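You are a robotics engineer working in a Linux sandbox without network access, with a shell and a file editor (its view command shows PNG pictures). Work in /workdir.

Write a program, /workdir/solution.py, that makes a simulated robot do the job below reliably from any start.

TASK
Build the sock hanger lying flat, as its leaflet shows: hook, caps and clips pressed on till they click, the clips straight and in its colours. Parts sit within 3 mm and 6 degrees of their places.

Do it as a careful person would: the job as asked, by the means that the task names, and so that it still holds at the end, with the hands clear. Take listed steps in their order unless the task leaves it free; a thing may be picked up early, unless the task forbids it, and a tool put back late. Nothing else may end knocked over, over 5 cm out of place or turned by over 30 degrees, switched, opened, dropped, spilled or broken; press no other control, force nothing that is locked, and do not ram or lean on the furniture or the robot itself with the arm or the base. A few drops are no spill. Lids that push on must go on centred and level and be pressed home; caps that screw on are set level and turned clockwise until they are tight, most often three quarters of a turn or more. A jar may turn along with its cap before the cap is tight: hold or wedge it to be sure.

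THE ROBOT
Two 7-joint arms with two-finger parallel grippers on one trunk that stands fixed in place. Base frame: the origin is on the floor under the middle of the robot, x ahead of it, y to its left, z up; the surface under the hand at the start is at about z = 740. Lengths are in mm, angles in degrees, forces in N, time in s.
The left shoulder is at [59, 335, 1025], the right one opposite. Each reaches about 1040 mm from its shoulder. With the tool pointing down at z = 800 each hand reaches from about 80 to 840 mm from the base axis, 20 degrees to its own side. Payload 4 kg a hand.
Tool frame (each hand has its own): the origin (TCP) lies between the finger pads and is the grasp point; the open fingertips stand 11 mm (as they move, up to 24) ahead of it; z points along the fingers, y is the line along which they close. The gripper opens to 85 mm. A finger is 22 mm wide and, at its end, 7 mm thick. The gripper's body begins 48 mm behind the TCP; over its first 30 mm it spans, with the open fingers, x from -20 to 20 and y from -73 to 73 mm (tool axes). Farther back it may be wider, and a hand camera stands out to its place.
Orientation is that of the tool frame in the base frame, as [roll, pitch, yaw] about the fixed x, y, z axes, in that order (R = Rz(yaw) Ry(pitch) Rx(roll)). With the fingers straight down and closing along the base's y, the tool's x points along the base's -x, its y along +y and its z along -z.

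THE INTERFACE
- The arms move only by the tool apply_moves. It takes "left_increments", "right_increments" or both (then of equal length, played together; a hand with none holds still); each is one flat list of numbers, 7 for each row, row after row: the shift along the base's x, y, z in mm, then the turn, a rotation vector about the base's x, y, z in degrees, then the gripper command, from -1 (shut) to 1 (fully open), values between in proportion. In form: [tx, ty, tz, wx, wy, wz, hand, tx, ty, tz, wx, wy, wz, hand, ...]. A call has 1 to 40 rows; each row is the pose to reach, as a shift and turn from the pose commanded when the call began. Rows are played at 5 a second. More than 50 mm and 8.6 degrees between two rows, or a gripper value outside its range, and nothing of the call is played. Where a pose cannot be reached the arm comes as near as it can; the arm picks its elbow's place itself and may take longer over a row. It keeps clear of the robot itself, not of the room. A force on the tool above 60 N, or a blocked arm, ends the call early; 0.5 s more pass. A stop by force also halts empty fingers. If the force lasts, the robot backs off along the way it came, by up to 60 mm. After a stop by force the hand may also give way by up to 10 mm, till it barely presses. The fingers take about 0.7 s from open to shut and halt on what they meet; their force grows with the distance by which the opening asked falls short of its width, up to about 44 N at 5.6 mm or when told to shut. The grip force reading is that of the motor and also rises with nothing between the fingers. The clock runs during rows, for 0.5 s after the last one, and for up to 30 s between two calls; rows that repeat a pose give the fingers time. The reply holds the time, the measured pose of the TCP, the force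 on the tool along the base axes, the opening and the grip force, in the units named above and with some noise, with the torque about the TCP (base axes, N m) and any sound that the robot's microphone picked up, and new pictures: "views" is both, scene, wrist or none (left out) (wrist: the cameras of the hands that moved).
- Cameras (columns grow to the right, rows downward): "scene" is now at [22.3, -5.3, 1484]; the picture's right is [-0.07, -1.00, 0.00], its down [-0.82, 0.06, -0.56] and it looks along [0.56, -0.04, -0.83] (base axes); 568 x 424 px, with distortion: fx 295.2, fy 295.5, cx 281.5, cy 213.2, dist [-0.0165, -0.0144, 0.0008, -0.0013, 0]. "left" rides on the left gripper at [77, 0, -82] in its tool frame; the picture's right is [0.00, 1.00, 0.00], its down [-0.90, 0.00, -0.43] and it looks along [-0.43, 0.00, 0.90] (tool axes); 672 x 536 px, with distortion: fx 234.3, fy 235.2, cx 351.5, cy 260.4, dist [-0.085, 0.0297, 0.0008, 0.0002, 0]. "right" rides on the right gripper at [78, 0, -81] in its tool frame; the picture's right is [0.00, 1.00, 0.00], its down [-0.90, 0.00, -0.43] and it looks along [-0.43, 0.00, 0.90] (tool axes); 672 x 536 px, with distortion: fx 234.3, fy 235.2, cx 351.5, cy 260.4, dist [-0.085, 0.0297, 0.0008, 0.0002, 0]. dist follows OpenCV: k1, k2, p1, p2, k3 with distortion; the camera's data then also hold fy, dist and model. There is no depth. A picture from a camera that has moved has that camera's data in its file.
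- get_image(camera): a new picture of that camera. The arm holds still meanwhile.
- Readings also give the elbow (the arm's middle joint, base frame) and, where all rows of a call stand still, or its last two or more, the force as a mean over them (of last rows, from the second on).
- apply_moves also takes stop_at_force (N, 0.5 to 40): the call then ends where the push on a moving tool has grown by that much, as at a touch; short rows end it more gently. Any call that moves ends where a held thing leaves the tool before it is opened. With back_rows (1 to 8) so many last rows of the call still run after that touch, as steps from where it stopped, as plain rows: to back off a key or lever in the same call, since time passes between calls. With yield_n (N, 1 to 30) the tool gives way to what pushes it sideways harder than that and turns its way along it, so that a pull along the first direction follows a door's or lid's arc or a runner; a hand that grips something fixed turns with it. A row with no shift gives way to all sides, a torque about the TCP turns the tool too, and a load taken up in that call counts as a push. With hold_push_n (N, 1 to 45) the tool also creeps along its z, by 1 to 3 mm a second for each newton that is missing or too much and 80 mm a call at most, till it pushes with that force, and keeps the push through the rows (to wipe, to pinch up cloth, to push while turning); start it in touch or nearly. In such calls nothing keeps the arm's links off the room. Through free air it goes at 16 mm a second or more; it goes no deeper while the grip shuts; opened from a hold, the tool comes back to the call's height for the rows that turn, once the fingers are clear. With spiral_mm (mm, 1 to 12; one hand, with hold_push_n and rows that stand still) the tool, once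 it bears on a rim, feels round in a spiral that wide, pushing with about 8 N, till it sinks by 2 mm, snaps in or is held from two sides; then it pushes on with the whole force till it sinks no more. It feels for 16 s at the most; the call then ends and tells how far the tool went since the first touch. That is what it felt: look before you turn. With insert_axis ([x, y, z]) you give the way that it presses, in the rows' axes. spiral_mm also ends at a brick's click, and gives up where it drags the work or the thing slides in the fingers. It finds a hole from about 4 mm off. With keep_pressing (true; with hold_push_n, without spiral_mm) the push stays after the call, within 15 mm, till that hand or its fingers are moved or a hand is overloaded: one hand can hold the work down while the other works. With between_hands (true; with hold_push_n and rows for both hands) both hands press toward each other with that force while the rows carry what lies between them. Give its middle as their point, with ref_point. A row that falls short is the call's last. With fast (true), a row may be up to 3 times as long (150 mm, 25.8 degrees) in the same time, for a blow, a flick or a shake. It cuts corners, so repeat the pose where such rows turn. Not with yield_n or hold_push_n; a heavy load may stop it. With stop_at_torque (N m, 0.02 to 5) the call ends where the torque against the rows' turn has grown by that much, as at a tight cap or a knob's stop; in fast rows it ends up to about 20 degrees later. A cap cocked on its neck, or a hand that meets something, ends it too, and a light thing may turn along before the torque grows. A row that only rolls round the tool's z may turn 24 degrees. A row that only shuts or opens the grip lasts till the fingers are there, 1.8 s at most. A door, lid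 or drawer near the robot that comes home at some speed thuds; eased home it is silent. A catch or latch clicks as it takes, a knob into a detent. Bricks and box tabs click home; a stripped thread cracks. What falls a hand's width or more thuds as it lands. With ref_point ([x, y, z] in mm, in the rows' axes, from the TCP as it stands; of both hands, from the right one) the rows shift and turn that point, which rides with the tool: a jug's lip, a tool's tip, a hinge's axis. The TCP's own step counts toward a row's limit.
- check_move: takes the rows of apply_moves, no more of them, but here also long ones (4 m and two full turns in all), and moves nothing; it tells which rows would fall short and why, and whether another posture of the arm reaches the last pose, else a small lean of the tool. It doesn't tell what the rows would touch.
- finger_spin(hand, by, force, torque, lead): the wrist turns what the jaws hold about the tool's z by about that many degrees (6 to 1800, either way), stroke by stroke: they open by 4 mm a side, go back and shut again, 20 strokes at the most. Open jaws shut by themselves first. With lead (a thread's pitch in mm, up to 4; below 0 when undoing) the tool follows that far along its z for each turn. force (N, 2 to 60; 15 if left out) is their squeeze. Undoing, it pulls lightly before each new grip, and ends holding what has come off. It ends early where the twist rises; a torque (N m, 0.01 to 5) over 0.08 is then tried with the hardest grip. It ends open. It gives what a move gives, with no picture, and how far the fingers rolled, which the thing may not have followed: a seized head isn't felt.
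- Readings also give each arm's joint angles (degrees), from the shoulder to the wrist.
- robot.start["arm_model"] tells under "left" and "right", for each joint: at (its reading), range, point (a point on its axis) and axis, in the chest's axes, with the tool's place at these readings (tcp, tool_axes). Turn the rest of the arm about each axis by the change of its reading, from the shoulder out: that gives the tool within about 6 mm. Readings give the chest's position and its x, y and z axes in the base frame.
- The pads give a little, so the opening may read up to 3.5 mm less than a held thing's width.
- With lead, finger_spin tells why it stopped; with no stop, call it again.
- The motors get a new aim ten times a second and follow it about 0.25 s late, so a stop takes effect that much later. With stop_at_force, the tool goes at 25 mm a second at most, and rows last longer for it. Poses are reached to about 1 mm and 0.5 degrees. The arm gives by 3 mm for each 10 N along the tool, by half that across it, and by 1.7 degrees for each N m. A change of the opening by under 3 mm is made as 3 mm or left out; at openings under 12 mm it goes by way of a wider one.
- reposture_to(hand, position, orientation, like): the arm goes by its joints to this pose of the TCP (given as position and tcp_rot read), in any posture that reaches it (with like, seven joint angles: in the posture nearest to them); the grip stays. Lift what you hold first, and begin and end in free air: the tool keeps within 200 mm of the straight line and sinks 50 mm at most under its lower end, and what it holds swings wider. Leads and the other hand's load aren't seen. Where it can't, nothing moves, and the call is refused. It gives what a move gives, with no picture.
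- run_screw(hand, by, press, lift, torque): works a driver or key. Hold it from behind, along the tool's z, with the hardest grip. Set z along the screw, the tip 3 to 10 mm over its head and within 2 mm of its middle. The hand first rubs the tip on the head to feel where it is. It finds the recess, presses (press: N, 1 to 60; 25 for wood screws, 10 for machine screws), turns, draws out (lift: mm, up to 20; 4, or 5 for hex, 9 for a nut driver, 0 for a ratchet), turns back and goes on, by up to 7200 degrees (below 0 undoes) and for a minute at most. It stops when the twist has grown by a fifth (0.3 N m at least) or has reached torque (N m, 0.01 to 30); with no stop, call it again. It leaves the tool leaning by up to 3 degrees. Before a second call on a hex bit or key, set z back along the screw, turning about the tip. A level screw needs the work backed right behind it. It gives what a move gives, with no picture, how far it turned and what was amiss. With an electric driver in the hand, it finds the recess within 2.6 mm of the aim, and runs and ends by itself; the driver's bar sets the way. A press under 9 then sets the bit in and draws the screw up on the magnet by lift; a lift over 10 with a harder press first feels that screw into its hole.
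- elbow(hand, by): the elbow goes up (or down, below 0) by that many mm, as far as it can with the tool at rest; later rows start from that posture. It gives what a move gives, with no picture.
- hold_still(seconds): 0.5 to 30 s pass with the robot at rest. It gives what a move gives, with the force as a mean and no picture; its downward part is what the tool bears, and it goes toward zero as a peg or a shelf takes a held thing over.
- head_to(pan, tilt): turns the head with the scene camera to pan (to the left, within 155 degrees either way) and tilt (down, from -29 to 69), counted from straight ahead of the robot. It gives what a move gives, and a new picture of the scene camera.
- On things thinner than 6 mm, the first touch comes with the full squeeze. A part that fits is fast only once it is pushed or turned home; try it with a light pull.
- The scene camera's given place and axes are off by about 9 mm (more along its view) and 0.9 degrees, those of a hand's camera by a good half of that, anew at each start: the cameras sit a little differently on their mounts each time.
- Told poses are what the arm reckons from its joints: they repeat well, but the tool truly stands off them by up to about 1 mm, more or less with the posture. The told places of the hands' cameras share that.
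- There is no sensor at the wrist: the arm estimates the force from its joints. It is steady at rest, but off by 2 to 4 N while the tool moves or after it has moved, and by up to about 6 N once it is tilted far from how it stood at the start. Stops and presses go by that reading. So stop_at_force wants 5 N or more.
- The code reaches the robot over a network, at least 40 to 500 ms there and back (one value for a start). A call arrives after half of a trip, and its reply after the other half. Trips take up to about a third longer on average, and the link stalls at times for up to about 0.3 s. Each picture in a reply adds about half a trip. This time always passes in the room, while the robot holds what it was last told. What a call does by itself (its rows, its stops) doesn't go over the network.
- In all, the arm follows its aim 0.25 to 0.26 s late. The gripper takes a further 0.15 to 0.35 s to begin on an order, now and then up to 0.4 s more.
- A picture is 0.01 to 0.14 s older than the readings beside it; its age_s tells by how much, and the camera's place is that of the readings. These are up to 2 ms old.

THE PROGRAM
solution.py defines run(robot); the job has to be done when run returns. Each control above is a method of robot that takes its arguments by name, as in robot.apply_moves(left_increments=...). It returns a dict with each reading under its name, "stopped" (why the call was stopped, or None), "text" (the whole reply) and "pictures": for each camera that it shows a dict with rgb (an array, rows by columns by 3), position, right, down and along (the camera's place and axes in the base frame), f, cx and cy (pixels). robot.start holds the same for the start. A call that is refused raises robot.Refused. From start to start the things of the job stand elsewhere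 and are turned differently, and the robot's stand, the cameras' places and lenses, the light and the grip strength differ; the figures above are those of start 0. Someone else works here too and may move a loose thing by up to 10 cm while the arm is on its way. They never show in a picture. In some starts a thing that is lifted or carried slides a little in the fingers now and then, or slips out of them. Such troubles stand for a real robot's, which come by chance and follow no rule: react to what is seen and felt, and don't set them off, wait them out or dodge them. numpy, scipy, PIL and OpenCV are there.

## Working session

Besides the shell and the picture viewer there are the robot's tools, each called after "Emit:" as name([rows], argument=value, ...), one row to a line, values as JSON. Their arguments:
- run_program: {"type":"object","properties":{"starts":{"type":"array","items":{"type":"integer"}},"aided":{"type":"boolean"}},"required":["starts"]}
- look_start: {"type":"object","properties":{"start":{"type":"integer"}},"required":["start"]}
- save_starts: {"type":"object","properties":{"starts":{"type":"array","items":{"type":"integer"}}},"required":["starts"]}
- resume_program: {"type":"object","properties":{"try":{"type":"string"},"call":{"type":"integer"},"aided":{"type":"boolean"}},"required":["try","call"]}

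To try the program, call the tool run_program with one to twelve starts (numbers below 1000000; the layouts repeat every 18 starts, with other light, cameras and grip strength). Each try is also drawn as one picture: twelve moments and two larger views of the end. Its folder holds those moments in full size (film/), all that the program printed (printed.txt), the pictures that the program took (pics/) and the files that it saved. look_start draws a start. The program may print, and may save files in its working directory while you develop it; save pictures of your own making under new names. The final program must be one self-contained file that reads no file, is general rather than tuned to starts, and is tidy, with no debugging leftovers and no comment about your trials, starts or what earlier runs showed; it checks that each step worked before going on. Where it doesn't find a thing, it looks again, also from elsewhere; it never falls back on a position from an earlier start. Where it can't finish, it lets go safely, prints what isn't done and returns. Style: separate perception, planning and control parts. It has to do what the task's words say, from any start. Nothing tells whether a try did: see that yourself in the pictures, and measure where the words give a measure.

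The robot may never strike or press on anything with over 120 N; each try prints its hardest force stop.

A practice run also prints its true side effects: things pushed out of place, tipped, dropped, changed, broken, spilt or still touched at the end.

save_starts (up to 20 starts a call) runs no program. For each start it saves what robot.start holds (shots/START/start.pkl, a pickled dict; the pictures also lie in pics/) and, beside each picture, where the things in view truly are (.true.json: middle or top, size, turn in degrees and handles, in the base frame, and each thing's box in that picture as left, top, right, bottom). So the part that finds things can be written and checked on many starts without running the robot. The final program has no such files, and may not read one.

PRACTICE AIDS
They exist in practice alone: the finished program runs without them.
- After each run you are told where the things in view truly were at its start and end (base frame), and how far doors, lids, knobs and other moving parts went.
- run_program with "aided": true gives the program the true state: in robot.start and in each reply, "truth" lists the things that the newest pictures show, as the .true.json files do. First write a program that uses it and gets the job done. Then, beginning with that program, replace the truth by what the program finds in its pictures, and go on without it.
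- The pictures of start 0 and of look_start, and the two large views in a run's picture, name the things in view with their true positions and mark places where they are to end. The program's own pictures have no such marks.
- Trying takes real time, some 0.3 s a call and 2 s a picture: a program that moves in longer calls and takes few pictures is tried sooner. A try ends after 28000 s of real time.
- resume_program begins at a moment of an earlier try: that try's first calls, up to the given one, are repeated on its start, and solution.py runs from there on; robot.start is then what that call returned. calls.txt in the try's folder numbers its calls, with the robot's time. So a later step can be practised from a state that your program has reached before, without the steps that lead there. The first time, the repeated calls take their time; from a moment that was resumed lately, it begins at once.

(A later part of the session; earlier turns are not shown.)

```bash
cd /workdir && cat src/64_handler.py
```

```text
# ======================================================================================
# Control: handling the parts
# ======================================================================================

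PIN_DEPTH = 8.0  # how far a part goes down its pin


class Handler:
    """Picks parts up, lays them down, mounts and straightens them with the working arm."""

    def __init__(self, arms, scene):
        self.arms, self.scene = arms, scene

    @property
    def arm(self):
        return self.arms.working

    def rise(self):
        self.arm.move(self.arm.raised(self.arm.pose, self.scene.level), row_shift=15)

    def check_load(self, view):
        """Sees how the held part really lies in the fingers. Returns whether that is plain."""
        arm = self.arm
        if not arm.grasp.holds(arm.width):
            raise Trouble(f'the {arm.held.name} has slipped out of the fingers')
        part = find_held(view, arm.held)
        if part.score > 0.45:
            arm.grasp.grip = inverse(arm.pose) @ part.pose
        return part.score > 0.45

    def grip(self, grasp):
        """Comes down round a part and shuts the fingers on it."""
        arm, part, above = self.arm, grasp.part, shift(z=24 + grasp.sink) @ grasp.tool
        arm.opening = grasp.opening
        arm.go(arm.raised(above, self.scene.level), above, then=[grasp.tool])
        short = arm.lower(shift(z=grasp.sink) @ grasp.tool, 4)
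        if short > 2:  # the force reading errs in motion, so a touch counts only if it comes again
            arm.move(shift(z=4) @ arm.pose)
            short = arm.lower(shift(z=grasp.sink) @ grasp.tool, 2)
        if short < 2 and grasp.sink > 0.5:
            arm.set_opening(grasp.width + SNUG_GAP)
            short = arm.lower(grasp.tool, 2) / 2
        if short > 2:
            raise Trouble(f'the fingers met something at the {part.name}')
        arm.set_opening(0)
        if not grasp.holds(arm.width) or arm.width > grasp.opening - 2:
            raise Trouble(f'the fingers missed the {part.name}')

    def pick(self, grasp):
        arm, scene, part = self.arm, self.scene, grasp.part
        part.misses += 1
        self.grip(grasp)
        missed_by = inverse(grasp.tool) @ arm.pose
        grasp.grip = shift(0, missed_by[1, 3], 0) @ inverse(missed_by) @ grasp.grip
        if part.kind not in FACES and scene.relief(scene.built()).crowds(part):
            self.ease_off_work(grasp)
        arm.grasp = grasp
        scene.take(part)
        arm.move(shift(z=8) @ arm.pose, arm.raised(arm.pose, scene.level), row_shift=20)

    def ease_off_work(self, grasp):
        """Lifts a part that lies by the hanger a little, and puts it back if the hanger comes along."""
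        arm, scene, part, start = self.arm, self.scene, grasp.part, self.arm.pose
        arm.move(shift(z=20) @ start, row_shift=5)
        if scene.work_lies_still(arm.look(), replace(part, pose=arm.pose @ grasp.grip)):
            return
        arm.lower(start, 3)
        self.let_go()
        if part.slot and distance(part.pose, scene.place(part.slot)) < 4:  # it was pressed home, though not heard
            scene.fill(part.slot, part)
        raise Trouble(f'the {part.name} is caught on the hanger')

    def nudge(self, plan):
        """Slides a part along under the shut fingertips."""
        arm, part, above = self.arm, plan.part, shift(z=14) @ plan.tool
        part.nudges, part.misses, self.scene.fresh = part.nudges + 1, 0, []
        arm.opening = 0
        arm.go(arm.raised(above, self.scene.level), above, then=[plan.tool])
        if arm.lower(shift(z=-12) @ plan.tool, 2) > 1:
            arm.play(arm.rows([arm.pose, shift(*plan.stroke) @ arm.pose], 4), hold_push_n=TOUCH_FORCE)
            part.pose = shift(*plan.stroke) @ part.pose
        self.rise()

    def move_work(self, plan):
        """Lifts the hanger off whatever lies within it, and sets it down elsewhere."""
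        arm, scene, lift = self.arm, self.scene, shift(z=REMOVAL_HEIGHT)
        start, goal = plan.grasp.tool, plan.motion @ plan.grasp.tool
        arm.go(lift @ start, then=[start, lift @ start, lift @ goal, goal])
        self.grip(plan.grasp)
        arm.move(lift @ start, lift @ goal, shift(z=20) @ goal, row_shift=12)
        arm.lower(goal, 3)
        for rail in scene.rails:
            rail.pose = plan.motion @ rail.pose
        for part in scene.loose:
            part.misses = part.nudges = part.failures = 0
        self.let_go()

    def let_go(self, gap=RELEASE_GAP):
        """Opens the fingers a little, and draws them back and up; a finger that lies under the part slides out level."""
        arm = self.arm
        arm.set_opening(arm.width + gap)
        arm.grasp = None
        backward = -arm.pose[:3, 2]
        if lies_sideways(arm.pose):
            goals = [shift(z=2.5) @ arm.pose, shift(*26 * backward[:2], 4) @ arm.pose]
        else:
            goals = [shift(*22 * backward if backward[2] < 0.85 else 14 * UP) @ arm.pose]
        arm.move(*goals, arm.raised(goals[-1], self.scene.level), row_shift=15)

    def lay_down(self, target):
        """Carries the held part to a pose on the board and lets it go there."""
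        arm, scene, grasp = self.arm, self.scene, self.arm.grasp
        part, handling, tool = grasp.part, grasp.handling, target @ inverse(grasp.grip)
        over, landed = arm.raised(tool, scene.level), handling.landing(part.kind, target, scene.level)
        if over[2, 3] > arm.pose[2, 3] + 12:
            arm.try_going(at_height(arm.pose, over[2, 3]))
        arm.go(over, then=[tool])
        view = arm.look()
        self.check_load(view)
        part.pose = arm.held.pose
        scene.observe(view, apply(landed, MIDDLES[part.kind]), 100, arm.held)
        if scene.obstacles(part).space(apply(landed, CLOUDS[part.kind])).min() < 3:
            raise Trouble(f'something lies where the {part.name} was to go')
        tool = let_go_at(grasp, target, scene.level) @ inverse(grasp.grip)
        arm.move(shift(z=22) @ tool)
        arm.lower(shift(z=-5 * lies_sideways(tool)) @ tool, 4)
        part.pose, part.rest = handling.landing(part.kind, arm.held.pose, scene.level), handling.rest
        part.doubted = False
        scene.loose.append(part)
        scene.fresh, scene.passed_on = [], part
        self.let_go(handling.gap)

    def thread(self, start, goal, tries):
        """Lowers an eye from just above its pin to well down it. Returns whether it went on."""
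        arm, search = self.arm, PinSearch()
        for _ in range(tries):
            offset = shift(*search.next_offset())
            arm.settle(offset @ start)
            if arm.lower(offset @ goal, 1.5) < 0.62 * (start[2, 3] - goal[2, 3] - 3):
                return True
            search.missed(place_of(arm.pose) - place_of(start))
            arm.move(shift(z=start[2, 3] - arm.pose[2, 3] + 1) @ arm.pose)
        return False

    def thread_link(self, slot, tries):
        """Tilts the link onto the bar's pin first, then draws the bar along till the frame's pin fits too."""
        arm, scene = self.arm, self.scene
        seat, tool = scene.place(slot), inverse(arm.grasp.grip)
        pin = apply(scene.bar.pose, [0, slot.seat[1, 3], END_PIN_TOP])
        tilted = turn(z=heading(seat)) @ turn(y=-5) @ shift(RAIL_SPACING / 2)
        start, goal = (shift(*pin + height * UP) @ tilted @ tool for height in (3, -5.5))
        arm.move(shift(z=6) @ start, row_shift=20)
        if not self.thread(start, goal, tries):
            return False
        pin = apply(seat, [-RAIL_SPACING / 2, 0, pin[2] - seat[2, 3] - 5.5])
        if not self.thread(shift(*pin) @ tilted @ tool, shift(z=0.5) @ seat @ tool, 2 * tries):
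            return False
        arm.lower(at_height(arm.pose, (seat @ tool)[2, 3]), 1.5)
        return True

    def bring_onto_pin(self, slot):
        """Holds the part beside its pin, sees where both are, and threads it."""
        arm, scene = self.arm, self.scene
        rails = [scene.frame, scene.bar] if slot.kind == 'link' else [scene.rail(slot.base)]
        for tries in (3, 5, 8):
            hover = hover_pose(slot, scene.place(slot)) @ inverse(arm.grasp.grip)
            arm.go(arm.raised(hover, scene.level), hover, then=[scene.place(slot) @ inverse(arm.grasp.grip)])
            view = arm.look()
            if not self.check_load(view):
                raise Trouble(f'the part for {slot.name} is held badly')
            if min([scene.track(view, rail, arm.held) for rail in rails]) < 0.5:
                raise Trouble('the work has moved')
            seat = scene.place(slot) @ inverse(arm.grasp.grip)
            lowest = shift(z=4 if slot.kind == 'hook' else 0) @ seat
            if headroom(scene.obstacles(None), lowest, hand_points(arm.width, arm.width + RELEASE_GAP, -1)) < 0:
                raise Trouble(f'the fingers have no room at {slot.name}')
            if slot.kind == 'link':
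                done = self.thread_link(slot, tries)
            else:
                arm.move(at_height(seat, hover[2, 3]), row_shift=20)
                done = self.thread(shift(z=PIN_DEPTH + 3) @ seat, seat, tries)
            if done:
                return
            self.rise()
        raise Trouble(f"the pin for {slot.name} wasn't found")

    def look_at_seat(self, slot):
        """A picture of the part under the hand, and how that lies in its place: None if it isn't seen there."""
        self.arm.set_opening(FULL_OPENING)
        view = self.arm.look()
        if self.scene.track(view, self.scene.rail(slot.base)) < 0.5:
            raise Trouble('the work has moved')
        return view, self.scene.seat_error(view, slot)

    def hover_over(self, slot, holds):
        """Brings either hand over a part. Returns the first of the holds that it can take from there."""
        scene = self.scene
        relief = scene.relief([part for part in scene.others(None) if part.slot is not slot])
        for hold, arm in itertools.product(holds, self.arms):
            tool, straight = scene.swung(slot) @ hold.tool, scene.place(slot) @ hold.tool
            if headroom(relief, tool, hand_points(hold.opening, hold.opening, 1)) > 0 and arm.reach.allows(tool, 30):
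                if self.arms.use(arm.side).try_going(arm.raised(tool, scene.level), then=[tool, straight]):
                    return hold
        raise Trouble(f'neither hand gets at {slot.name}')

    def press_with_fingertips(self, slot):
        """Presses a part that sits on its pin with the shut fingertips. It swivels only till then."""
        while True:
            hold = self.hover_over(slot, pressing_holds(slot.kind))
            error = self.look_at_seat(slot)[1]
            if error is None or np.hypot(*error[:2, 3]) > 3:
                raise Trouble(f"the part for {slot.name} isn't on its pin")
            if slot.kind == 'cap' or abs(slot.askew) < STRAIGHT[slot.kind] or slot.turns >= MOST_TURNS:
                break
            self.straighten(slot)
        arm, place = self.arm, self.scene.swung(slot)
        arm.clicked = False
        arm.set_opening(0)
        arm.settle(shift(z=12) @ place @ hold.tool)
        if arm.lower(shift(z=-3) @ place @ hold.tool, 1.5) < 7:
            arm.press(apply(place, hold.point))

    def straighten(self, slot):
        """Grips a part that sits on its pin as it lies, and turns it straight."""
        scene, slot.turns = self.scene, slot.turns + 1
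        hold = self.hover_over(slot, squaring_holds(slot.kind))
        self.look_at_seat(slot)
        arm, tool = self.arm, scene.swung(slot) @ hold.tool
        arm.set_opening(hold.opening)
        arm.settle(shift(z=18) @ tool)
        if arm.lower(tool, 3) > 2:
            raise Trouble(f'the fingers met something at {slot.name}')
        arm.set_opening(0)
        arm.move(at_height(scene.place(slot) @ hold.tool, arm.pose[2, 3]), row_shift=3)
        slot.askew = 0.0
        if slot.kind == 'link':
            scene.bar.pose = scene.place(scene.slot_of('bar'))
        self.let_go()

    def mount(self, slot):
        """Brings the held part onto its pin, presses it home and checks it."""
        arm, scene, part = self.arm, self.scene, self.arm.grasp.part
        arm.clicked = False
        self.bring_onto_pin(slot)
        if slot.kind in ('cap', 'clip'):
            arm.lower(at_height(arm.pose, (scene.place(slot) @ inverse(arm.grasp.grip))[2, 3] - 2), 1.5)
            arm.press((place_of(scene.place(slot)) + place_of(arm.pose)) / 2)
        part.pose, part.slot, slot.askew = scene.place(slot), slot, 0.0
        scene.loose.append(part)
        if arm.clicked:
            scene.fill(slot, part)
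        self.let_go()
        if slot.kind == 'link':
            view, error = self.look_at_seat(slot)
            if not scene.lies_on_pins(view, slot, error):
                raise Trouble(f"{slot.name} doesn't lie on its pins")
            return scene.fill(slot, part)
        if not slot.filled:
            self.press_with_fingertips(slot)
            if not self.arm.clicked:
                raise Trouble(f"{slot.name} didn't click")
            scene.fill(slot, part)
            self.rise()
        self.look_at_seat(slot)

    def free_hand(self):
        """After trouble: lifts the hand clear, and finds out whether it still holds its part."""
        arm, scene = self.arm, self.scene
        if arm.grasp:
            arm.set_opening(0)
        if arm.grasp and not arm.grasp.holds(arm.width):
            scene.loose += [scene.frame] * (arm.grasp.part is scene.frame)
            arm.grasp = None
        if not arm.grasp and arm.opening == 0 and arm.width > 2:
            arm.set_opening(arm.width + RELEASE_GAP)
        self.rise()

    def withdraw(self):
        """Sets down whatever is held and takes the hand away."""
        arm = self.arm
        if arm.grasp:
            underside = apply(arm.held.pose, HULLS[arm.held.kind])[:, 2].min()
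            arm.lower(shift(z=self.scene.level - BOARD_THICKNESS - underside) @ arm.pose, 4)
            self.let_go()
        self.rise()
        self.arms.park()
```

```bash
cd /workdir && cat src/70_job.py src/62_scout.py src/00_head.py
```

```text
# ======================================================================================
# Control: the job
# ======================================================================================

MOST_TROUBLES, MOST_STEPS, MOST_INSPECTIONS = 25, 250, 6
BUILDING_SLACK = 4.0  # till the hanger is complete, its links may lie so many times more askew


class Builder:
    """Looks, plans and acts, one part at a time, till the hanger is built."""

    def __init__(self, robot, arms, scout):
        self.refusal, self.arms, self.scout, self.scene = robot.Refused, arms, scout, scout.scene
        self.planner = Planner(self.scene, {arm.side: arm.reach for arm in arms})
        self.handler = Handler(arms, self.scene)
        self.part = None  # the one being dealt with
        self.errors, self.inspections = None, 0  # how the parts of the built hanger lay when last seen

    def search(self, slots):
        names = {f'{slot.colour} {slot.kind}' for slot in slots}
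        known = [part for part in self.scene.loose if part.name in names]
        for part in known:
            part.failures, part.misses = part.failures + 1, 0
        if not self.scout.search([part.middle for part in known],
                                 lambda: self.planner.next_plan(slots, self.arms.working.side)):
            raise Trouble(f'no {" or ".join(sorted(names))} can be found and taken')

    def advance(self, slots):
        """Takes one step toward filling the slots."""
        scene, planner = self.scene, self.planner
        for part in scene.loose:
            if part.kind == slots[0].kind and part.kind in FACES and planner.in_place(part):
                self.part = part
                return scene.fill(slots[0], part) if part in scene.fresh else self.scout.look_at(part, part.yaw + 90)
        plan = planner.next_plan(slots, self.arms.working.side)
        if plan is None:
            return self.search(slots)
        if isinstance(plan, Removal):
            return self.move_work()
        link = planner.link_to_turn(BUILDING_SLACK)
        if link and isinstance(plan, Plan) and plan.slot:
            return self.square(link)
        self.part = plan.part
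        if plan.side != self.arms.working.side or self.part not in scene.fresh:
            self.arms.use(plan.side)
            return self.scout.look_at(self.part, heading(plan.tool @ DOWN))
        if isinstance(plan, Nudge):
            return self.handler.nudge(plan)
        self.handler.pick(plan.grasp)
        return self.handler.mount(plan.slot) if plan.slot else self.handler.lay_down(plan.target)

    def move_work(self):
        """Takes the hanger to its new site, if a fresh look shows that to be clear."""
        self.scout.review()
        self.scout.review_site(self.planner.site)
        plan = self.planner.make_room(both_sides(self.arms.working.side))
        if isinstance(plan, Removal):
            self.planner.site = None
            self.arms.use(plan.side)
            self.handler.move_work(plan)
            self.scout.review()

    def square(self, link):
        self.handler.straighten(link)
        self.scout.review()

    def touch_up(self):
        """Inspects the built hanger and squares it if need be. Returns whether nothing more is to be done."""
        self.errors = self.scout.inspect()
        link = self.planner.link_to_turn(1 + 0.25 * self.inspections)
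        self.inspections += 1
        if link is None or self.inspections >= MOST_INSPECTIONS:
            return True
        self.square(link)
        return False

    def recover(self):
        """After trouble: lays down what is held, and looks again at all that may have changed."""
        scene, arm = self.scene, self.arms.working
        below = np.r_[arm.pose[:2, 3], scene.level]
        self.handler.free_hand()
        if arm.grasp:
            self.handler.lay_down(self.planner.resting_place(arm.grasp, arm.side))
        self.scout.review()
        self.scout.look_around(below, 230, 170)
        scene.fresh = []

    def step(self):
        """Does the next thing. Returns whether the job is finished."""
        self.part = None
        for rail in self.planner.strayed_rails():
            self.scene.loosen(rail)
        slots = self.scene.next_slots()
        if not slots:
            return self.touch_up()
        self.advance(slots)
        return False

    def build(self):
        troubles, disturbed = 0, False
        for _ in range(MOST_STEPS):
            try:
                if disturbed:
                    self.recover()
                    disturbed = False
                if self.step():
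                    return
            except (Trouble, self.refusal) as trouble:
                troubles, disturbed = troubles + 1, True
                print(f'Trouble: {trouble}')
                if troubles > MOST_TROUBLES:
                    raise Trouble('too much went wrong') from trouble
                if self.part:
                    self.part.failures += 1
                    self.part.doubted = bool(self.arms.working.grasp) or self.part.failures > 1
                    self.part = None
        raise Trouble('the job makes no headway')

    def undone(self):
        if self.scene.next_slots():
            return [slot.name for slot in self.scene.slots if not slot.filled]
        if self.errors is None:
            return ['the final check']
        return [f'the straight seat of {slot.name}' for slot, error in self.errors.items() if not sits_well(error)]


def run(robot):
    arms = Arms(robot)
    scout = Scout(arms)
    try:
        scout.explore()
    except (Trouble, robot.Refused) as trouble:
        print(f'Stopped: {trouble}\nNot done: the whole hanger')
        return
    builder = Builder(robot, arms, scout)
    for stage in (builder.build, builder.handler.withdraw):
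        try:
            stage()
        except (Trouble, robot.Refused) as trouble:
            print(f'Stopped: {trouble}')
    undone = builder.undone()
    print('Not done: ' + ', '.join(undone) if undone else 'The sock hanger is built.')


# ======================================================================================
# Control: taking the cameras to where they see what is needed
# ======================================================================================

INSPECTION_STOPS = np.array([[85, 0, 0], [-40, 85, 0], [-40, -85, 0], [-125, -85, 0], [-125, 85, 0]])  # frame's axes


class Scout:
    """Builds up the scene and keeps it up to date."""

    def __init__(self, arms):
        self.arms, self.scene, self.searches = arms, None, 0

    def view_of(self, point, gap, yaws=(0,), pitch=12.0, roll=0.0, ray=-27.0):
        """A picture of a point by the working hand, or None if it can't get there."""
        arm = self.arms.working
        arm.opening = FULL_OPENING
        for yaw in yaws:
            for pose in arm.reach.viewpoints(np.asarray(point, float), gap, yaw, pitch, roll, ray):
                if arm.try_going(arm.raised(pose, self.scene.level)):
                    return arm.look()
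        return None

    def view_by_either(self, *arguments, **options):
        for arm in self.arms:
            self.arms.use(arm.side)
            view = self.view_of(*arguments, **options)
            if view:
                return view
        return None

    def find_workplace(self):
        for ahead, pitch in ((380, 20), (420, 35), (400, 5)):
            views = []
            for arm in self.arms:
                arm.go(shift(ahead, 280 * arm.reach.outward, 1000) @ tool_axes(0, pitch))
                views.append(arm.look())
            board = find_board(views)
            if board is None:
                continue
            for view in views:
                view.camera.cast = measure_cast(view, board)
            frame = find_rail(views, board, 'frame', 'white')
            if frame is not None:
                return Scene(board, 40.0, frame)
        raise Trouble('the board with the frame is nowhere to be seen')

    def survey(self, side):
        """Looks over one half of the table, and learns from the frame how that hand's camera sits."""
        scene, arm = self.scene, self.arms.use(side)
        outward, first_mount = arm.reach.outward, arm.camera.mount
        for _ in range(3):
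            views = [self.view_of(apply(scene.board, [ahead, 280 * outward, 0]), 330, pitch=pitch, ray=-pitch)
                     for ahead, pitch in ((-30, 0), (70, 15))]
            views += [self.view_of(apply(scene.frame.pose, [25, 0, 10]), gap, [yaw * outward], 10, roll * outward, -10)
                      for gap, yaw, roll in ((250, -70, 0), (250, 60, 0), (220, 0, -25), (160, 0, 0), (300, 0, 0))]
            views = [view for view in views if view]
            frame, found = calibrate(views, scene.frame.pose)
            if found > 0.8:
                arm.camera.calibrated = True
                scene.frame.pose = frame
                return views
            arm.camera.mount = first_mount
            frame = find_rail(views[-1:], scene.board, 'frame', 'white')
            scene.frame.pose = scene.frame.pose if frame is None else frame
        raise Trouble(f"the {side} camera's pictures of the frame don't agree")

    def read_leaflet(self):
        """Finds the leaflet and reads the clips' colours from it."""
        scene = self.scene
        for aside in (0, -120, 120):
            view = self.view_of(apply(scene.board, [190, aside, 0]), 260, pitch=18, ray=0)
            scene.leaflet = view and find_leaflet(view, scene.board)
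            if scene.leaflet is None:
                continue
            self.arms.set_room(leaflet=scene.leaflet, leaflet_width=LEAFLET_WIDTH + 20)
            scene.observe(view, apply(scene.board, [190, aside, 0]), 250)
            plan = apply(scene.leaflet, on_leaflet(PLAN_MIDDLE, 30.0))
            for arm, gap in itertools.product(self.arms, (180, 160, 200)):
                self.arms.use(arm.side)
                view = self.view_of(plan, gap, [heading(scene.leaflet)], pitch=20, ray=5)
                leaflet = view and find_leaflet(view, scene.board)
                colours = leaflet is not None and read_colours(view, leaflet)
                if colours:
                    return colours
        raise Trouble("the leaflet can't be read")

    def explore(self):
        """Finds the board, the leaflet and the parts."""
        scene = self.scene = self.find_workplace()
        self.arms.set_room(middle=scene.board[1, 3], half_width=TABLE_WIDTH / 2 - 10,
                           leaflet=scene.board @ shift(BOARD_DEPTH / 2 + 40, 0, -BOARD_THICKNESS))
        for arm, other in itertools.permutations(self.arms):
            arm.reach.set_room(other_hand=place_of(other.reach.parking) + [30, 0, 0])
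        views, levels = [], []
        for side in SIDES:
            views += self.survey(side)
            levels.append(scene.frame.pose[2, 3] + FACE_SEEMS_LOWER)
        scene.board = level_fit(views, BOARD, 'wood', at_height(scene.board, np.mean(levels)), [10, 5, 3])[0]
        scene.rim = find_rim(views, scene.board)
        scene.frame.pose = at_height(scene.frame.pose, scene.level)
        scene.steps = building_steps(*self.read_leaflet())
        for view in views:
            height = view.pose[2, 3] - scene.level
            if height > 270:
                scene.observe(view, place_of(view.pose), 0.95 * height)
        scene.fresh = []

    def look_around(self, point, gap, radius, yaw=0.0):
        """Brings what is known around a point up to date. Returns the picture, or None."""
        scene, view = self.scene, self.view_of(point, gap, yaw + np.array([0, 45, -45, 90, -90, 180]))
        if not view:
            return None
        if scene.relief(scene.built()).space(np.asarray(point)) < 25 and not scene.work_lies_still(view):
            raise Trouble('the work has moved')
        scene.observe(view, point, radius)
        return view

    def look_at(self, part, yaw):
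        if part is self.scene.frame:
            self.review()
            self.scene.fresh = [part]
        elif not self.look_around(part.middle, 290 if part.kind == 'bar' else 185, 110, yaw):
            raise Trouble(f"the {part.name} can't be seen")

    def overviews(self, site):
        """Pictures from above of the hanger's site, each from elsewhere, and the point that they look at."""
        middle = apply(site, [-40, 0, 0])
        for gap, yaw in ((290, 0), (350, 30), (350, -30)):
            view = self.view_by_either(middle, gap, [yaw, yaw + 45, yaw - 45], pitch=10, ray=-18)
            if view:
                yield view, middle

    def review(self):
        """Looks at the whole work."""
        for view, middle in self.overviews(self.scene.frame.pose):
            if self.scene.locate_work(view):
                return self.scene.observe(view, middle, 240)
        raise Trouble("the work can't be found")

    def review_site(self, site):
        for view, middle in self.overviews(site):
            return self.scene.observe(view, middle, 240)
        raise Trouble("the new site can't be seen")

    def search(self, first_stops, is_enough):
        """Goes over the table, each time from elsewhere, till enough is known. Returns whether it is."""
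        self.searches += 1
        stops = [apply(self.scene.board, [x, y, 0]) for y in (0, 220, 440, -220, -440) for x in (-120, 20, 170)]
        for point in first_stops + stops:
            self.arms.use(nearer_side(point))
            self.look_around(point, 250 - 25 * (self.searches % 3), 170, yaw=40 * (self.searches % 3 - 1))
            if is_enough():
                return True
        return False

    def inspect(self):
        """Looks closely at the built hanger. Returns how each part lies in its place: None if it isn't seen there."""
        scene, errors, shears = self.scene, {}, []
        stops = apply(scene.frame.pose, INSPECTION_STOPS)
        nearest = {slot: np.argmin(np.linalg.norm(stops - apply(scene.place(slot), MIDDLES[slot.kind]), axis=1))
                   for slot in scene.slots if slot.kind not in FACES}
        for number, stop in enumerate(stops):
            view = self.view_by_either(stop, 200, heading(scene.frame.pose) + np.array([0, 30, -30]), ray=-12)
            slots = [slot for slot in nearest if nearest[slot] == number]
            found = {rail.kind: scene.track(view, rail) if view else 0.0 for rail in (scene.frame, scene.bar)}
            if min(found[slot.base] for slot in slots) < 0.5:
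                raise Trouble('the work has moved')
            if min(found.values()) > 0.7 and any(slot.kind == 'link' for slot in slots):
                shears.append(scene.offset(scene.bar))
            errors.update({slot: scene.seat_error(view, slot) for slot in slots})
        if not shears:
            raise Trouble("the bar and the frame can't be seen together")
        bar = scene.slot_of('bar')
        errors[bar] = halfway(shears[0], shears[-1])
        scene.bar.pose = scene.place(bar) @ errors[bar]
        return errors
"""Builds the sock hanger that the leaflet shows, with the two hand cameras as the only eyes.

Lengths are in mm, angles in degrees, forces in N. A pose is a 4 x 4 matrix.
"""
import itertools
from dataclasses import dataclass, field, replace
from functools import cached_property, lru_cache

import cv2
import numpy as np
from scipy.spatial import ConvexHull, cKDTree
from scipy.spatial.transform import Rotation


# ======================================================================================
# Geometry
# ======================================================================================

SIDES = ('left', 'right')
UP = np.array([0.0, 0.0, 1.0])


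def shift(x=0.0, y=0.0, z=0.0):
    pose = np.eye(4)
    pose[:3, 3] = x, y, z
    return pose


def turn(x=0.0, y=0.0, z=0.0):
    """The pose that turns by a rotation vector."""
    pose = np.eye(4)
    pose[:3, :3] = cv2.Rodrigues(np.radians([x, y, z]).astype(float))[0]
    return pose


def rotation_vector(pose):
    return Rotation.from_matrix(pose[:3, :3]).as_rotvec(degrees=True)


def inverse(pose):
    return np.linalg.inv(pose)


def apply(pose, points):
    return np.asarray(points, float) @ pose[:3, :3].T + pose[:3, 3]


def place_of(pose):
    return pose[:3, 3].copy()


def at_height(pose, z):
    return shift(z=z - pose[2, 3]) @ pose


def turned_about(pose, point, vector):
    return shift(*point) @ turn(*vector) @ shift(*-np.asarray(point)) @ pose


def halfway(first, second):
    middle = (place_of(first) + place_of(second)) / 2
    return turned_about(shift(*middle - place_of(first)) @ first, middle, rotation_vector(second @ inverse(first)) / 2)


def heading(pose):
    """The turn of a pose about the vertical, whatever its tilt."""
    return np.degrees(np.arctan2(pose[1, 0] - pose[0, 1], pose[0, 0] + pose[1, 1]))


def wrap(angle):
    return (angle + 180.0) % 360.0 - 180.0


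def distance(a, b):
    """The level distance between two poses."""
    return float(np.hypot(*(a[:2, 3] - b[:2, 3])))


DOWN = turn(x=180)


def tool_axes(yaw=0.0, pitch=0.0, roll=0.0):
    """Fingers down, the camera toward yaw; pitch leans the fingertips toward the camera's side."""
    return turn(z=yaw) @ turn(y=-pitch) @ turn(x=roll) @ DOWN


class Trouble(Exception):
    """A step did not go as planned."""
```

```bash
cd /workdir && cat src/44_plan.py
```

```text
# ======================================================================================
# Planning: grasps, and which part goes where next
# ======================================================================================

FINGER_THICKNESS = 7.0
FINGER = np.array([[x, y, -back] for x in np.linspace(-11, 11, 9)
                   for y, back in ((0, 0), (3.5, 0), (7.5, 0), (7.5, 9), (9, 18), (19, 31), (30, 45))])
BODY = np.array([[x, y, z] for x in (-20, 0, 20) for y, z in ((0, -47), (40, -47), (40, -24), (58, -55), (75, -85))]
                + [[x, y, z] for x, z in ((55, -82), (100, -66), (110, -90)) for y in (0, 24)], float)
CARRY_HEIGHT = 42.0  # of anything's lowest point above the board
RELEASE_GAP = 9.0  # by how much the fingers open to let go
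MOUNT_PITCHES = (12, 20, 4, -6, 28)
MOUNT_HOLDS = {  # how far along a part it is held for mounting, how high the fingertips are and how wide it is there
    'hook': (0.0, 7.3, 15.0), 'link': (0.0, 2.5, 12.0), 'cap': (0.0, 2.0, 16.0), 'clip': (-22.0, 2.7, 18.6)}
SQUARING_HOLDS = {'hook': (52.0, 4.0, 51.6), 'link': (0.0, 2.5, 12.0), 'clip': (-52.0, 4.0, 15.5)}
STATIONS = {  # where else it can be held, across its length
    'frame': [(0, -22), (0, 22)], 'bar': [(0, 0), (0, -46), (0, 46), (0, -93), (0, 93)], 'hook': [(0, 0), (52, 0)],
    'link': [(0, 0), (12, 0), (-12, 0)], 'clip': [(-24, 0), (-44, 0), (-58, 0)], 'cap': [(0, 0)]}
HOVERS = {  # where a held part waits beside its seat, so that the camera sees both: ahead and outward
    'hook': (-60, 0), 'link': (-40, 35), 'cap': (0, 25), 'clip': (-16, 0)}
HOVER_HEIGHT = 22.0
STRAIGHT = {'hook': 2.5, 'clip': 2.5, 'link': 0.75}  # a part that is more askew is straightened
MOST_NUDGES, MOST_TURNS = 5, 5  # for each part
REMOVAL_HEIGHT = 80.0  # the hanger is lifted so high that what leans on it slips off
GRASP_PITCHES, GRASP_ROLLS = (8, -4, 20, -16, 32, -28, 42), (0, 10, 15, 19, 24)  # a leaning hand reaches farther
GRASP_GAPS = ((13, 13), (8, 8), (5, 5), (3, 13), (13, 3), (3, 3))  # between a part and the fingers as they come down
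SNUG_GAP = 6.0  # the least that they add up to


@lru_cache(maxsize=200)
def hand_points(width, opening, margin=0.0):
    """Points on the hand's underside while its fingers go from one opening to another."""
    half = np.vstack([FINGER * [1 + margin / 11, 1, 1] + [0, gap / 2, finger_reach(gap)]
                      for gap in np.linspace(width, opening + 2 * margin, 4)] + [BODY])
    return np.vstack([half, half * [1, -1, 1]])


def headroom(relief, tool, points):
    points = apply(tool, points)
    return float((points[:, 2] - relief.at(points)).min())


def fingers_on(point, pitch, width, yaw=0.0, roll=0.0):
    """The tool's pose with the pads on both sides of a point and their lowest corner at its height."""
    sense = 1.0 if pitch >= 0 else -1.0
    return (shift(*point) @ turn(z=yaw) @ turn(x=roll) @ shift(-sense * 11 * max(0.0, 1 - abs(pitch) / 45))
            @ tool_axes(0, pitch) @ shift(sense * 11, 0, -finger_reach(width)))


def mount_hold(kind, pitch):
    """The tool's pose in the axes of a part that it is to mount."""
    along, height, width = MOUNT_HOLDS[kind]
    tool = fingers_on((along, 0, height), pitch, width)
    if kind == 'clip':  # as near to the eye as the rail lets the fingers come
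        tool = shift(-RAIL_WIDTH / 2 - 1.7 - apply(tool, [11, 0, finger_reach(width)])[0]) @ tool
    return tool


def hover_pose(slot, place):
    ahead, outward = HOVERS[slot.kind]
    return place @ shift(ahead, outward * np.sign(slot.seat[1, 3]), HOVER_HEIGHT)


@dataclass
class Hold:
    """How the hand works on a mounted part, in the axes of its place."""
    tool: np.ndarray
    opening: float = 0.0
    point: np.ndarray = None  # where the fingertips bear


def pressing_holds(kind):
    """Holds in which the shut fingertips rest on a part, as near to its pin as they can without touching that."""
    if kind == 'cap':
        return [Hold(fingers_on((0, 0, 12), pitch, 0), point=12 * UP) for pitch in (0, 8, 16, 24)]
    sense, pitches = (1, (10, 20, 30)) if kind == 'hook' else (-1, (-8, -2, 4))
    tools = [shift(sense * (5.8 + 4 * max(0.0, sense * np.tan(np.radians(pitch)))), 0, 14)
             @ tool_axes(0, pitch) @ shift(sense * 11, 0, -finger_reach(0)) for pitch in pitches]
    return [Hold(tool, point=apply(tool, [-11 * np.sign(pitch), 0, finger_reach(0)]))
            for tool, pitch in zip(tools, pitches)]


def squaring_holds(kind):
    """Holds by which a mounted part can be turned about its pin."""
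    along, height, width = SQUARING_HOLDS[kind]
    return [hold for gap in (14, 8) for pitch in MOUNT_PITCHES for hold in (
        Hold(fingers_on((along, 0, height), pitch, width), width + gap),
        Hold(mount_hold(kind, pitch), MOUNT_HOLDS[kind][2] + gap))]


def sits_well(error):
    """Whether a part lies within what the job allows."""
    return error is not None and np.hypot(*error[:2, 3]) < 3 and abs(heading(error)) < 6


def nearer_side(point):
    return 'left' if point[1] > 0 else 'right'


def both_sides(first):
    return sorted(SIDES, key=lambda side: side != first)


class PinSearch:
    """Where to try next for a pin that was missed: the likeliest place that no touch has ruled out."""
    STEP, SCATTER, CAPTURE = 0.1, 1.1, 0.9

    def __init__(self):
        self.offsets = TopView((0, 0, 0), (4, 4), self.STEP).points
        self.odds = np.exp(-np.linalg.norm(self.offsets, axis=2) / self.SCATTER)

    def next_offset(self):
        odds = cv2.GaussianBlur(self.odds, (0, 0), 0.6 * self.CAPTURE / self.STEP)
        return self.offsets[np.unravel_index(np.argmax(odds), odds.shape)]

    def missed(self, offset):
        self.odds *= 0.02 + ramp(np.linalg.norm((self.offsets - offset)[..., :2], axis=2), self.CAPTURE, 0.6)


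def alike_poses(part):
    """The poses in which a part would look as it does."""
    turns = range(0, 360, 360 if part.rest == 1 else {'cap': 30, 'link': 180}.get(part.kind, 360))
    axis = part.lean[:3, 2]
    return sorted((turned_about(part.pose, part.middle, axis * angle) for angle in turns),
                  key=lambda pose: abs(replace(part, pose=pose).yaw))


def squared(pose, point, across):
    """A part's pose after the jaws have turned its nearest axis onto the line along which they close."""
    cosines = across @ pose[:3, :3]
    nearest = np.argmax(np.abs(cosines))
    twist = np.cross(pose[:3, nearest] * np.sign(cosines[nearest]), across)
    return turned_about(pose, point, np.degrees(twist / np.sinc(np.arcsin(min(1.0, np.linalg.norm(twist))) / np.pi)))


@dataclass
class Handling:
    """How a part is held to be laid down again."""
    attitude: np.ndarray  # in which it is let go
    rest: int  # in which it then lands
    stations: list
    leans: list  # the hand's yaw against the part, and its pitch
    height: float = -2.0  # of the fingertips above the part's underside, at least
    gap: float = RELEASE_GAP

    def landing(self, kind, pose, level):
        """The pose in which a part comes to lie: it falls about its lowest corner."""
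        foot = HULLS[kind][np.argmin(apply(pose, HULLS[kind])[:, 2])]
        flat = lying(kind, self.rest, 0, 0, heading(pose @ inverse(self.attitude)), level)
        return shift(*(apply(pose, foot) - apply(flat, foot))[:2]) @ flat


def either_way(pitches):
    return [(yaw, pitch) for pitch in pitches for yaw in (0, 180)]


def carrying(part):
    """Moves a part as it lies."""
    return Handling(RESTS[part.kind][part.rest], part.rest, STATIONS[part.kind], either_way(GRASP_PITCHES))


def rolling(axis, stations, height):
    """Rolls a long part off its side, as far as lets its edge meet the board just before the lower finger."""
    lean = np.degrees(np.arctan2(FINGER_THICKNESS, height)) + 3
    return Handling(turn(*lean * np.array(axis)), 0, stations, either_way((0, 14, -14)), height, gap=6.0)


def upending(sense, station):
    """Swings a part that lies upside down over its eye, and stands it on that, leaning the right way."""
    leans = [(90 - 90 * sense, pitch) for pitch in (58, 50, 66)]
    return Handling(turn(y=65 * sense), 0, [station], leans, gap=2 * RELEASE_GAP)


TIPPINGS = {  # for each rest but the upright one
    ('cap', 1): Handling(turn(y=14), 0, STATIONS['cap'], [(0, -26), (180, 50)]),
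    ('cap', 2): Handling(turn(y=104), 1, STATIONS['cap'], [(0, -26), (180, 50)]),
    ('bar', 1): rolling((0, 1, 0), STATIONS['bar'], 11.0),
    ('bar', 2): rolling((0, -1, 0), STATIONS['bar'], 11.0),
    ('link', 1): rolling((1, 0, 0), STATIONS['link'], 8.5),
    ('clip', 1): rolling((1, 0, 0), [(-46, 0), (-54, 0)], 10.5),
    ('clip', 2): rolling((-1, 0, 0), [(-46, 0), (-54, 0)], 10.5),
    ('clip', 3): upending(1, (-56, 0)),
    ('link', 2): upending(1, (-12, 0)),
    ('hook', 1): upending(-1, (52, 0))}


def next_hold(part):
    """About how the hand will come for a part."""
    if part.rest == 0 and part.kind in MOUNT_HOLDS:
        return part.pose @ mount_hold(part.kind, MOUNT_PITCHES[0])
    handling = TIPPINGS[part.kind, part.rest] if part.rest else carrying(part)
    flip, pitch = handling.leans[0]
    point = apply(part.pose, [*handling.stations[0], MIDDLES[part.kind][2]])
    return fingers_on(point, pitch, 16, part.yaw + flip + (90 if part.kind in FACES else 0))


@dataclass
class Grasp:
    part: Part
    tool: np.ndarray
    grip: np.ndarray  # the part's pose in the tool frame once the jaws have shut
    width: float
    opening: float
    handling: Handling

    def holds(self, width):
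        """Whether shut fingers that stand so wide apart have the part between them."""
        return width > max(3.0, self.width / 2 - 2)

    @property
    def sink(self):
        """How much higher the hand has to stay till its fingers are nearly shut, if one hangs lower."""
        return (self.opening - self.width - SNUG_GAP) / 2 * abs(self.tool[2, 1])


@dataclass
class Plan:
    side: str
    grasp: Grasp
    slot: Slot = None  # where the part is mounted
    target: np.ndarray = None  # or else its pose when it is let go

    @property
    def part(self):
        return self.grasp.part

    @property
    def tool(self):
        return self.grasp.tool


@dataclass
class Nudge:
    """A plan to slide a part along under the shut fingertips."""
    side: str
    part: Part
    tool: np.ndarray
    stroke: np.ndarray


@dataclass
class Removal:
    """A plan to lift the capped hanger by its bar, and to set it down at another site."""
    side: str
    grasp: Grasp
    motion: np.ndarray


def mount_grasps(part, pitch, relief):
    """Grasps from which an upright part can go straight onto its pin."""
    width = MOUNT_HOLDS[part.kind][2]
    for pose in alike_poses(part):
        pose = lying(part.kind, 0, *part.middle[:2], heading(pose), part.middle[2] - MIDDLES[part.kind][2])
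        tool = pose @ mount_hold(part.kind, pitch)
        for gap in (16, 10, SNUG_GAP):
            if headroom(relief, tool, hand_points(width, width + gap, 1.5)) > 1.2:
                yield Grasp(part, tool, inverse(tool) @ pose, width, width + gap, carrying(part))
                break


def any_grasps(part, relief, handling, roll=0):
    """All grasps by which a part can be handled so, the best first."""
    kind, rated = part.kind, []
    for pose, (rank, station) in itertools.product(alike_poses(part), enumerate(handling.stations)):
        yaw = replace(part, pose=pose).yaw + (90 if kind in FACES else 0)
        axes = shift(*apply(pose, [*station, MIDDLES[kind][2]])) @ turn(z=yaw)
        points = apply(inverse(axes) @ pose, CLOUDS[kind])
        points = points[(np.abs(points[:, 0]) < 10) & (np.abs(points[:, 1]) < 28)]
        width = float(np.ptp(points[:, 1]))
        middle = apply(axes, [0, (points[:, 1].min() + points[:, 1].max()) / 2, 0])
        bottom, top = axes[2, 3] + points[:, 2].min(), axes[2, 3] + points[:, 2].max()
        for (order, (flip, pitch)), lean in itertools.product(enumerate(handling.leans), {roll, -roll}):
            centred = fingers_on((*middle[:2], 0), pitch, width, yaw + flip, lean)
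            slant, held = abs(centred[2, 1]) / 2, squared(pose, middle, centred[:3, 1])
            for left, right in GRASP_GAPS:
                tool = shift(*axes[:3, 1] * (left - right) / 2) @ centred
                room = min(headroom(relief, tool, hand_points(width, width + gap, 1.5)) + slant * (gap - SNUG_GAP)
                           for gap in (left + right, SNUG_GAP))
                height = max((1.0 if roll else 2.0) - room, bottom + handling.height)
                if top - height < max(3.5, 2 + slant * width):
                    continue
                grasp = Grasp(part, shift(z=height) @ tool, inverse(shift(z=height) @ centred) @ held,
                              width, width + left + right, handling)
                drop = apply(let_go_at(grasp, handling.attitude, 0.0), HULLS[kind])[:, 2].min()
                if drop < 8:
                    rated.append((4 * max(0.0, 7 - top + height) + 15 / left + 15 / right + rank + order / 4 + drop
                                  + abs(wrap(yaw + flip)) / 90, grasp))
    return [grasp for _, grasp in sorted(rated, key=lambda pair: pair[0])]


def lies_sideways(tool):
    """Whether one finger is under what the hand holds."""
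    return abs(tool[2, 1]) > 0.5


def let_go_at(grasp, pose, level):
    """A held part's pose, raised or lowered till it or the hand just meets a level.

    The fingers need room to open, unless one lies under the part: that one stays down, and only the other gives way.
    """
    tool = pose @ inverse(grasp.grip)
    gap, room = (0, 0) if lies_sideways(tool) else (grasp.handling.gap, 1)
    hand = apply(tool, hand_points(grasp.width, grasp.width + gap))
    return shift(z=level - min(apply(pose, HULLS[grasp.part.kind])[:, 2].min(), hand[:, 2].min() - room)) @ pose


class Planner:
    """Chooses the next part, the arm and the grasp, and where the part goes."""
    PLACE_TOLERANCE = {'frame': (12.0, 4.0), 'bar': (3.0, 0.8)}

    def __init__(self, scene, reaches):
        self.scene, self.reaches = scene, reaches
        self.site = None  # to which the frame is to go, with all that is on it

    def in_place(self, rail, slack=1.0):
        """Whether the frame or the bar lies well enough for the next step."""
        offset = self.scene.offset(rail)
        far, askew = slack * np.array(self.PLACE_TOLERANCE[rail.kind])
        return rail.rest == 0 and np.hypot(*offset[:2, 3]) < far and abs(heading(offset)) < askew

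    def strayed_rails(self):
        """The frame or the bar if it has left its place before a link holds them together."""
        return [rail for rail in self.scene.rails if not self.scene.linked and not self.in_place(rail, 2.5)]

    def link_to_turn(self, slack):
        """The link by which the bar is to be brought square, or None. The one that has swung outward has more room."""
        scene = self.scene
        links = [slot for slot in scene.slots if slot.kind == 'link' and not scene.lacks('link')
                 and slot.turns < MOST_TURNS and abs(scene.askew(slot)) > slack * STRAIGHT['link']]
        return min(links, key=lambda slot: (slot.turns // 2, scene.askew(slot) * slot.seat[1, 3]), default=None)

    def resting_place(self, grasp, side):
        """Where to lay a held part down, out of the way if that can be."""
        for keep_free in ([] if grasp.part.kind in FACES else self.scene.planned(self.site), []):
            target = self.free_spot(grasp, side, keep_free)
            if target is not None:
                return target
        raise Trouble(f'there is no room for the {grasp.part.name}')

    def loose_in_turn(self):
        return sorted(self.scene.loose, key=lambda part: (part.failures, part not in self.scene.fresh))

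    def next_plan(self, slots, side):
        """What to do next toward filling the slots, or None if no part for them is known or can be taken."""
        scene, sides, loose = self.scene, both_sides(side), self.loose_in_turn()
        plan = self.make_room(sides)
        if plan:
            return plan
        pairs = [(part, slot) for part in loose for slot in slots if part.name == f'{slot.colour} {slot.kind}']
        for _, equals in itertools.groupby(pairs, key=lambda pair: pair[0].failures):
            equals = sorted(equals, key=lambda pair: (
                pair[0] not in scene.fresh, nearer_side(pair[0].middle) != side,
                np.linalg.norm(pair[0].middle - place_of(scene.place(pair[1])))))
            for plan_for, (part, slot) in itertools.product((self.direct, self.by_way_of_the_board), equals):
                plan = plan_for(part, slot, sides)
                if plan:
                    return plan
        return next(filter(None, (self.nudge(part, sides) for part, _ in pairs)), None)

    def make_room(self, sides):
        """A plan that clears the hanger's site, or else takes the hanger to a better one; None if there is no need."""
        scene, stuck = self.scene, []
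        for _ in range(4):
            planned = scene.planned(self.site)
            zone = scene.relief(planned)
            intruders = [part for part in self.loose_in_turn() if self.intrudes(part, zone)]
            for part in intruders:
                plan = self.transfer(part, sides, planned) or self.nudge(part, sides)
                if plan:
                    return plan
            if scene.lacks('cap') or not intruders and self.site is None and self.is_backed(zone):
                return None
            if not intruders and self.site is not None and (plan := self.removal(sides)):
                return plan
            stuck += intruders
            self.site = self.better_site(stuck)
        self.site = None
        return None

    def intrudes(self, part, zone):
        """Whether a part lies where the hanger is to be, and isn't about to go into it."""
        awaited = part.kind in FACES or part is self.scene.passed_on and self.site is None
        return not awaited and part.failures < 6 and zone.crowds(part)

    def is_backed(self, relief):
        """Whether the board lies under all the pins on which a clip is still to be pressed."""
        return all(relief.on_board(place_of(self.scene.place(slot)), 8) for slot in self.scene.missing('clip'))

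    def better_site(self, stuck):
        """A site on the board that is well away from the stuck parts, and from as many others as can be."""
        scene = self.scene
        middle = scene.place(scene.slot_of('frame'))
        work, zone = scene.relief(scene.built()), scene.relief(scene.planned(middle))
        stuck = stuck + list(filter(work.crowds, scene.loose))

        def cost(aside):
            back = middle @ shift(0, -aside) @ inverse(middle)
            gaps = {part: zone.space(apply(back @ part.pose, CLOUDS[part.kind][::5])).min() for part in scene.loose}
            return (abs(aside) + 60 * sum(gap < ROOM_ROUND_WORK for gap in gaps.values())
                    + 30 * sum(max(0, 3 * ROOM_ROUND_WORK - gaps[part]) for part in stuck))

        return middle @ shift(0, min(range(-260, 261, 20), key=cost))

    def removal(self, sides):
        scene = self.scene
        motion = self.site @ inverse(scene.frame.pose)
        relief = scene.relief([part for part in scene.others(None) if part is not scene.bar])
        for grasp, side in itertools.product(any_grasps(scene.bar, relief, carrying(scene.bar))[:40], sides):
            if all(self.reaches[side].allows(tool, REMOVAL_HEIGHT) for tool in (grasp.tool, motion @ grasp.tool)):
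                return Removal(side, grasp, motion)
        return None

    def direct(self, part, slot, sides):
        """A plan that takes a part straight to its slot."""
        scene, place = self.scene, self.scene.place(slot)
        relief = scene.obstacles(part)
        if part.rest or part.hemmed_in:
            return None
        if slot.kind in FACES:
            for grasp, side in itertools.product(any_grasps(part, relief, carrying(part))[:40], sides):
                target = let_go_at(grasp, place, scene.level)
                if self.reaches[side].allows(grasp.tool) and self.reaches[side].allows(target @ inverse(grasp.grip)):
                    return Plan(side, grasp, target=target)
            return None
        uncertain = part.kind == 'link' and not relief.bears(part)
        if part.tilt > 3 or uncertain or part.doubted:
            return None
        for pitches, side in itertools.product((MOUNT_PITCHES[:3], MOUNT_PITCHES[3:]), sides):
            reach = self.reaches[side]
            for pitch in pitches:
                grip = inverse(mount_hold(slot.kind, pitch))
                if reach.allows(place @ inverse(grip), 15) and reach.allows(hover_pose(slot, place) @ inverse(grip), 25):
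                    for grasp in mount_grasps(part, pitch, relief):
                        if reach.allows(grasp.tool):
                            return Plan(side, grasp, slot)
        return None

    def by_way_of_the_board(self, part, slot, sides):
        """A plan that lays a part down where and how it is easier to take for its slot."""
        place = self.scene.place(slot)
        next_side = nearer_side(place_of(place))
        keep_free = [] if slot.kind == 'bar' else [Part(slot.kind, slot.colour, place)]
        return self.transfer(part, both_sides(next_side), keep_free, next_side)

    def nudge(self, part, sides):
        """A plan that slides a part to where the fingers have more room."""
        relief, points = self.scene.obstacles(part), apply(part.pose, CLOUDS[part.kind])
        shifts = TopView((0, 0, 0), (24, 24), 4).points.reshape(-1, 3)
        ways = points[::7] + np.array([0, 0.3, 0.6, 1.0])[:, None, None, None] * shifts[:, None]
        spaces = np.minimum(relief.space(ways), 14)
        blocked = (spaces[1:] == 0).mean(2).max(0) > (spaces[0] == 0).mean() + 0.03
        gains = (spaces[1:] - spaces[0]).mean((0, 2)) * ~blocked * relief.on_table(ways[-1]).all(1)
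        if gains.max() < 1.5 or part.nudges >= MOST_NUDGES:
            return None
        stroke, yaw = shifts[np.argmax(gains)], part.yaw + (90 if part.kind in FACES else 0)
        stations = np.roll(STATIONS[part.kind], part.nudges + 1, 0)
        for station, (flip, pitch), side in itertools.product(stations, either_way((0, 12, 24, -12, 36)), sides):
            x, y, _ = apply(part.pose, [*station, MIDDLES[part.kind][2]])
            top = points[np.hypot(*(points[:, :2] - (x, y)).T) < 12, 2].max()
            tool = fingers_on((x, y, top), pitch, 0, yaw + flip)
            if all(headroom(relief, pose, hand_points(0, 0)) > -1 and self.reaches[side].allows(pose)
                   for pose in (tool, shift(*stroke) @ tool)):
                return Nudge(side, part, tool, stroke)
        return None

    def transfer(self, part, sides, keep_free, next_side=None):
        if part.hemmed_in:
            return None
        relief = self.scene.obstacles(part)
        ways = [(TIPPINGS[part.kind, part.rest], 0)] if part.rest else []
        for handling, roll in ways + [(carrying(part), roll) for roll in GRASP_ROLLS]:
            grasps = any_grasps(part, relief, handling, roll)
            for some, side in itertools.product((grasps[:12], grasps[12:]), sides):
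                for grasp in itertools.islice((grasp for grasp in some if self.reaches[side].allows(grasp.tool)), 6):
                    target = self.free_spot(grasp, side, keep_free, next_side)
                    if target is not None:
                        return Plan(side, grasp, target=target)
        return None

    def free_spot(self, grasp, side, keep_free, next_side=None):
        """The pose in which to let a held part go on the board, well within the reach of the arm that takes it next."""
        scene, part, handling, options = self.scene, grasp.part, grasp.handling, []
        giver, taker = self.reaches[side], self.reaches[next_side or side]
        standing, reserved = scene.obstacles(part), scene.obstacles(part, keep_free)
        spots = apply(scene.board, TopView((0, 0, 0), (156, 420), 12).points.reshape(-1, 3))
        spots = spots[reserved.space(spots) > 16]
        for yaw in heading(scene.board) + np.arange(-180, 180, 30):
            pose = let_go_at(grasp, turn(z=yaw) @ handling.attitude, 0.0)
            landed = replace(part, pose=handling.landing(part.kind, pose, 0.0), rest=handling.rest)
            pose, landed.pose = (shift(*-landed.middle[:2]) @ each for each in (pose, landed.pose))
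            tool, again = pose @ inverse(grasp.grip), next_hold(landed)
            footprint = spots[:, None] + apply(landed.pose, CLOUDS[part.kind][::40])
            hand = apply(tool, hand_points(grasp.width, grasp.width + handling.gap))
            hand = spots[:, None] + np.vstack([hand[hand[:, 2] < 30][::3], place_of(tool)])
            space = np.minimum(reserved.space(footprint).min(1), standing.space(hand).min(1) + 7)
            wrists = spots + apply(tool, WRIST_IN_TOOL)
            cost = (4 * np.maximum(0, 26 - space) + 0.5 * giver.strain(wrists)
                    + taker.strain(spots + apply(again, WRIST_IN_TOOL))
                    + 0.15 * abs(yaw) + 0.04 * np.linalg.norm(spots - part.middle, axis=1))
            usable = (space > 12) & standing.on_board(footprint, 8).all(1) & (giver.stretch(wrists) < Reach.LONGEST - 8)
            options += [(cost[i], shift(*spots[i]), pose, again)
                        for i in np.argsort(cost + 1e6 * ~usable)[[0, 8, 40, 120]] if usable[i]]
        options.sort(key=lambda option: option[0])
        for takers in ([taker], [giver], []):
            for _, spot, pose, again in options:
                if giver.allows(spot @ pose @ inverse(grasp.grip)) and all(arm.allows(spot @ again) for arm in takers):
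                    return spot @ pose
        return None
```

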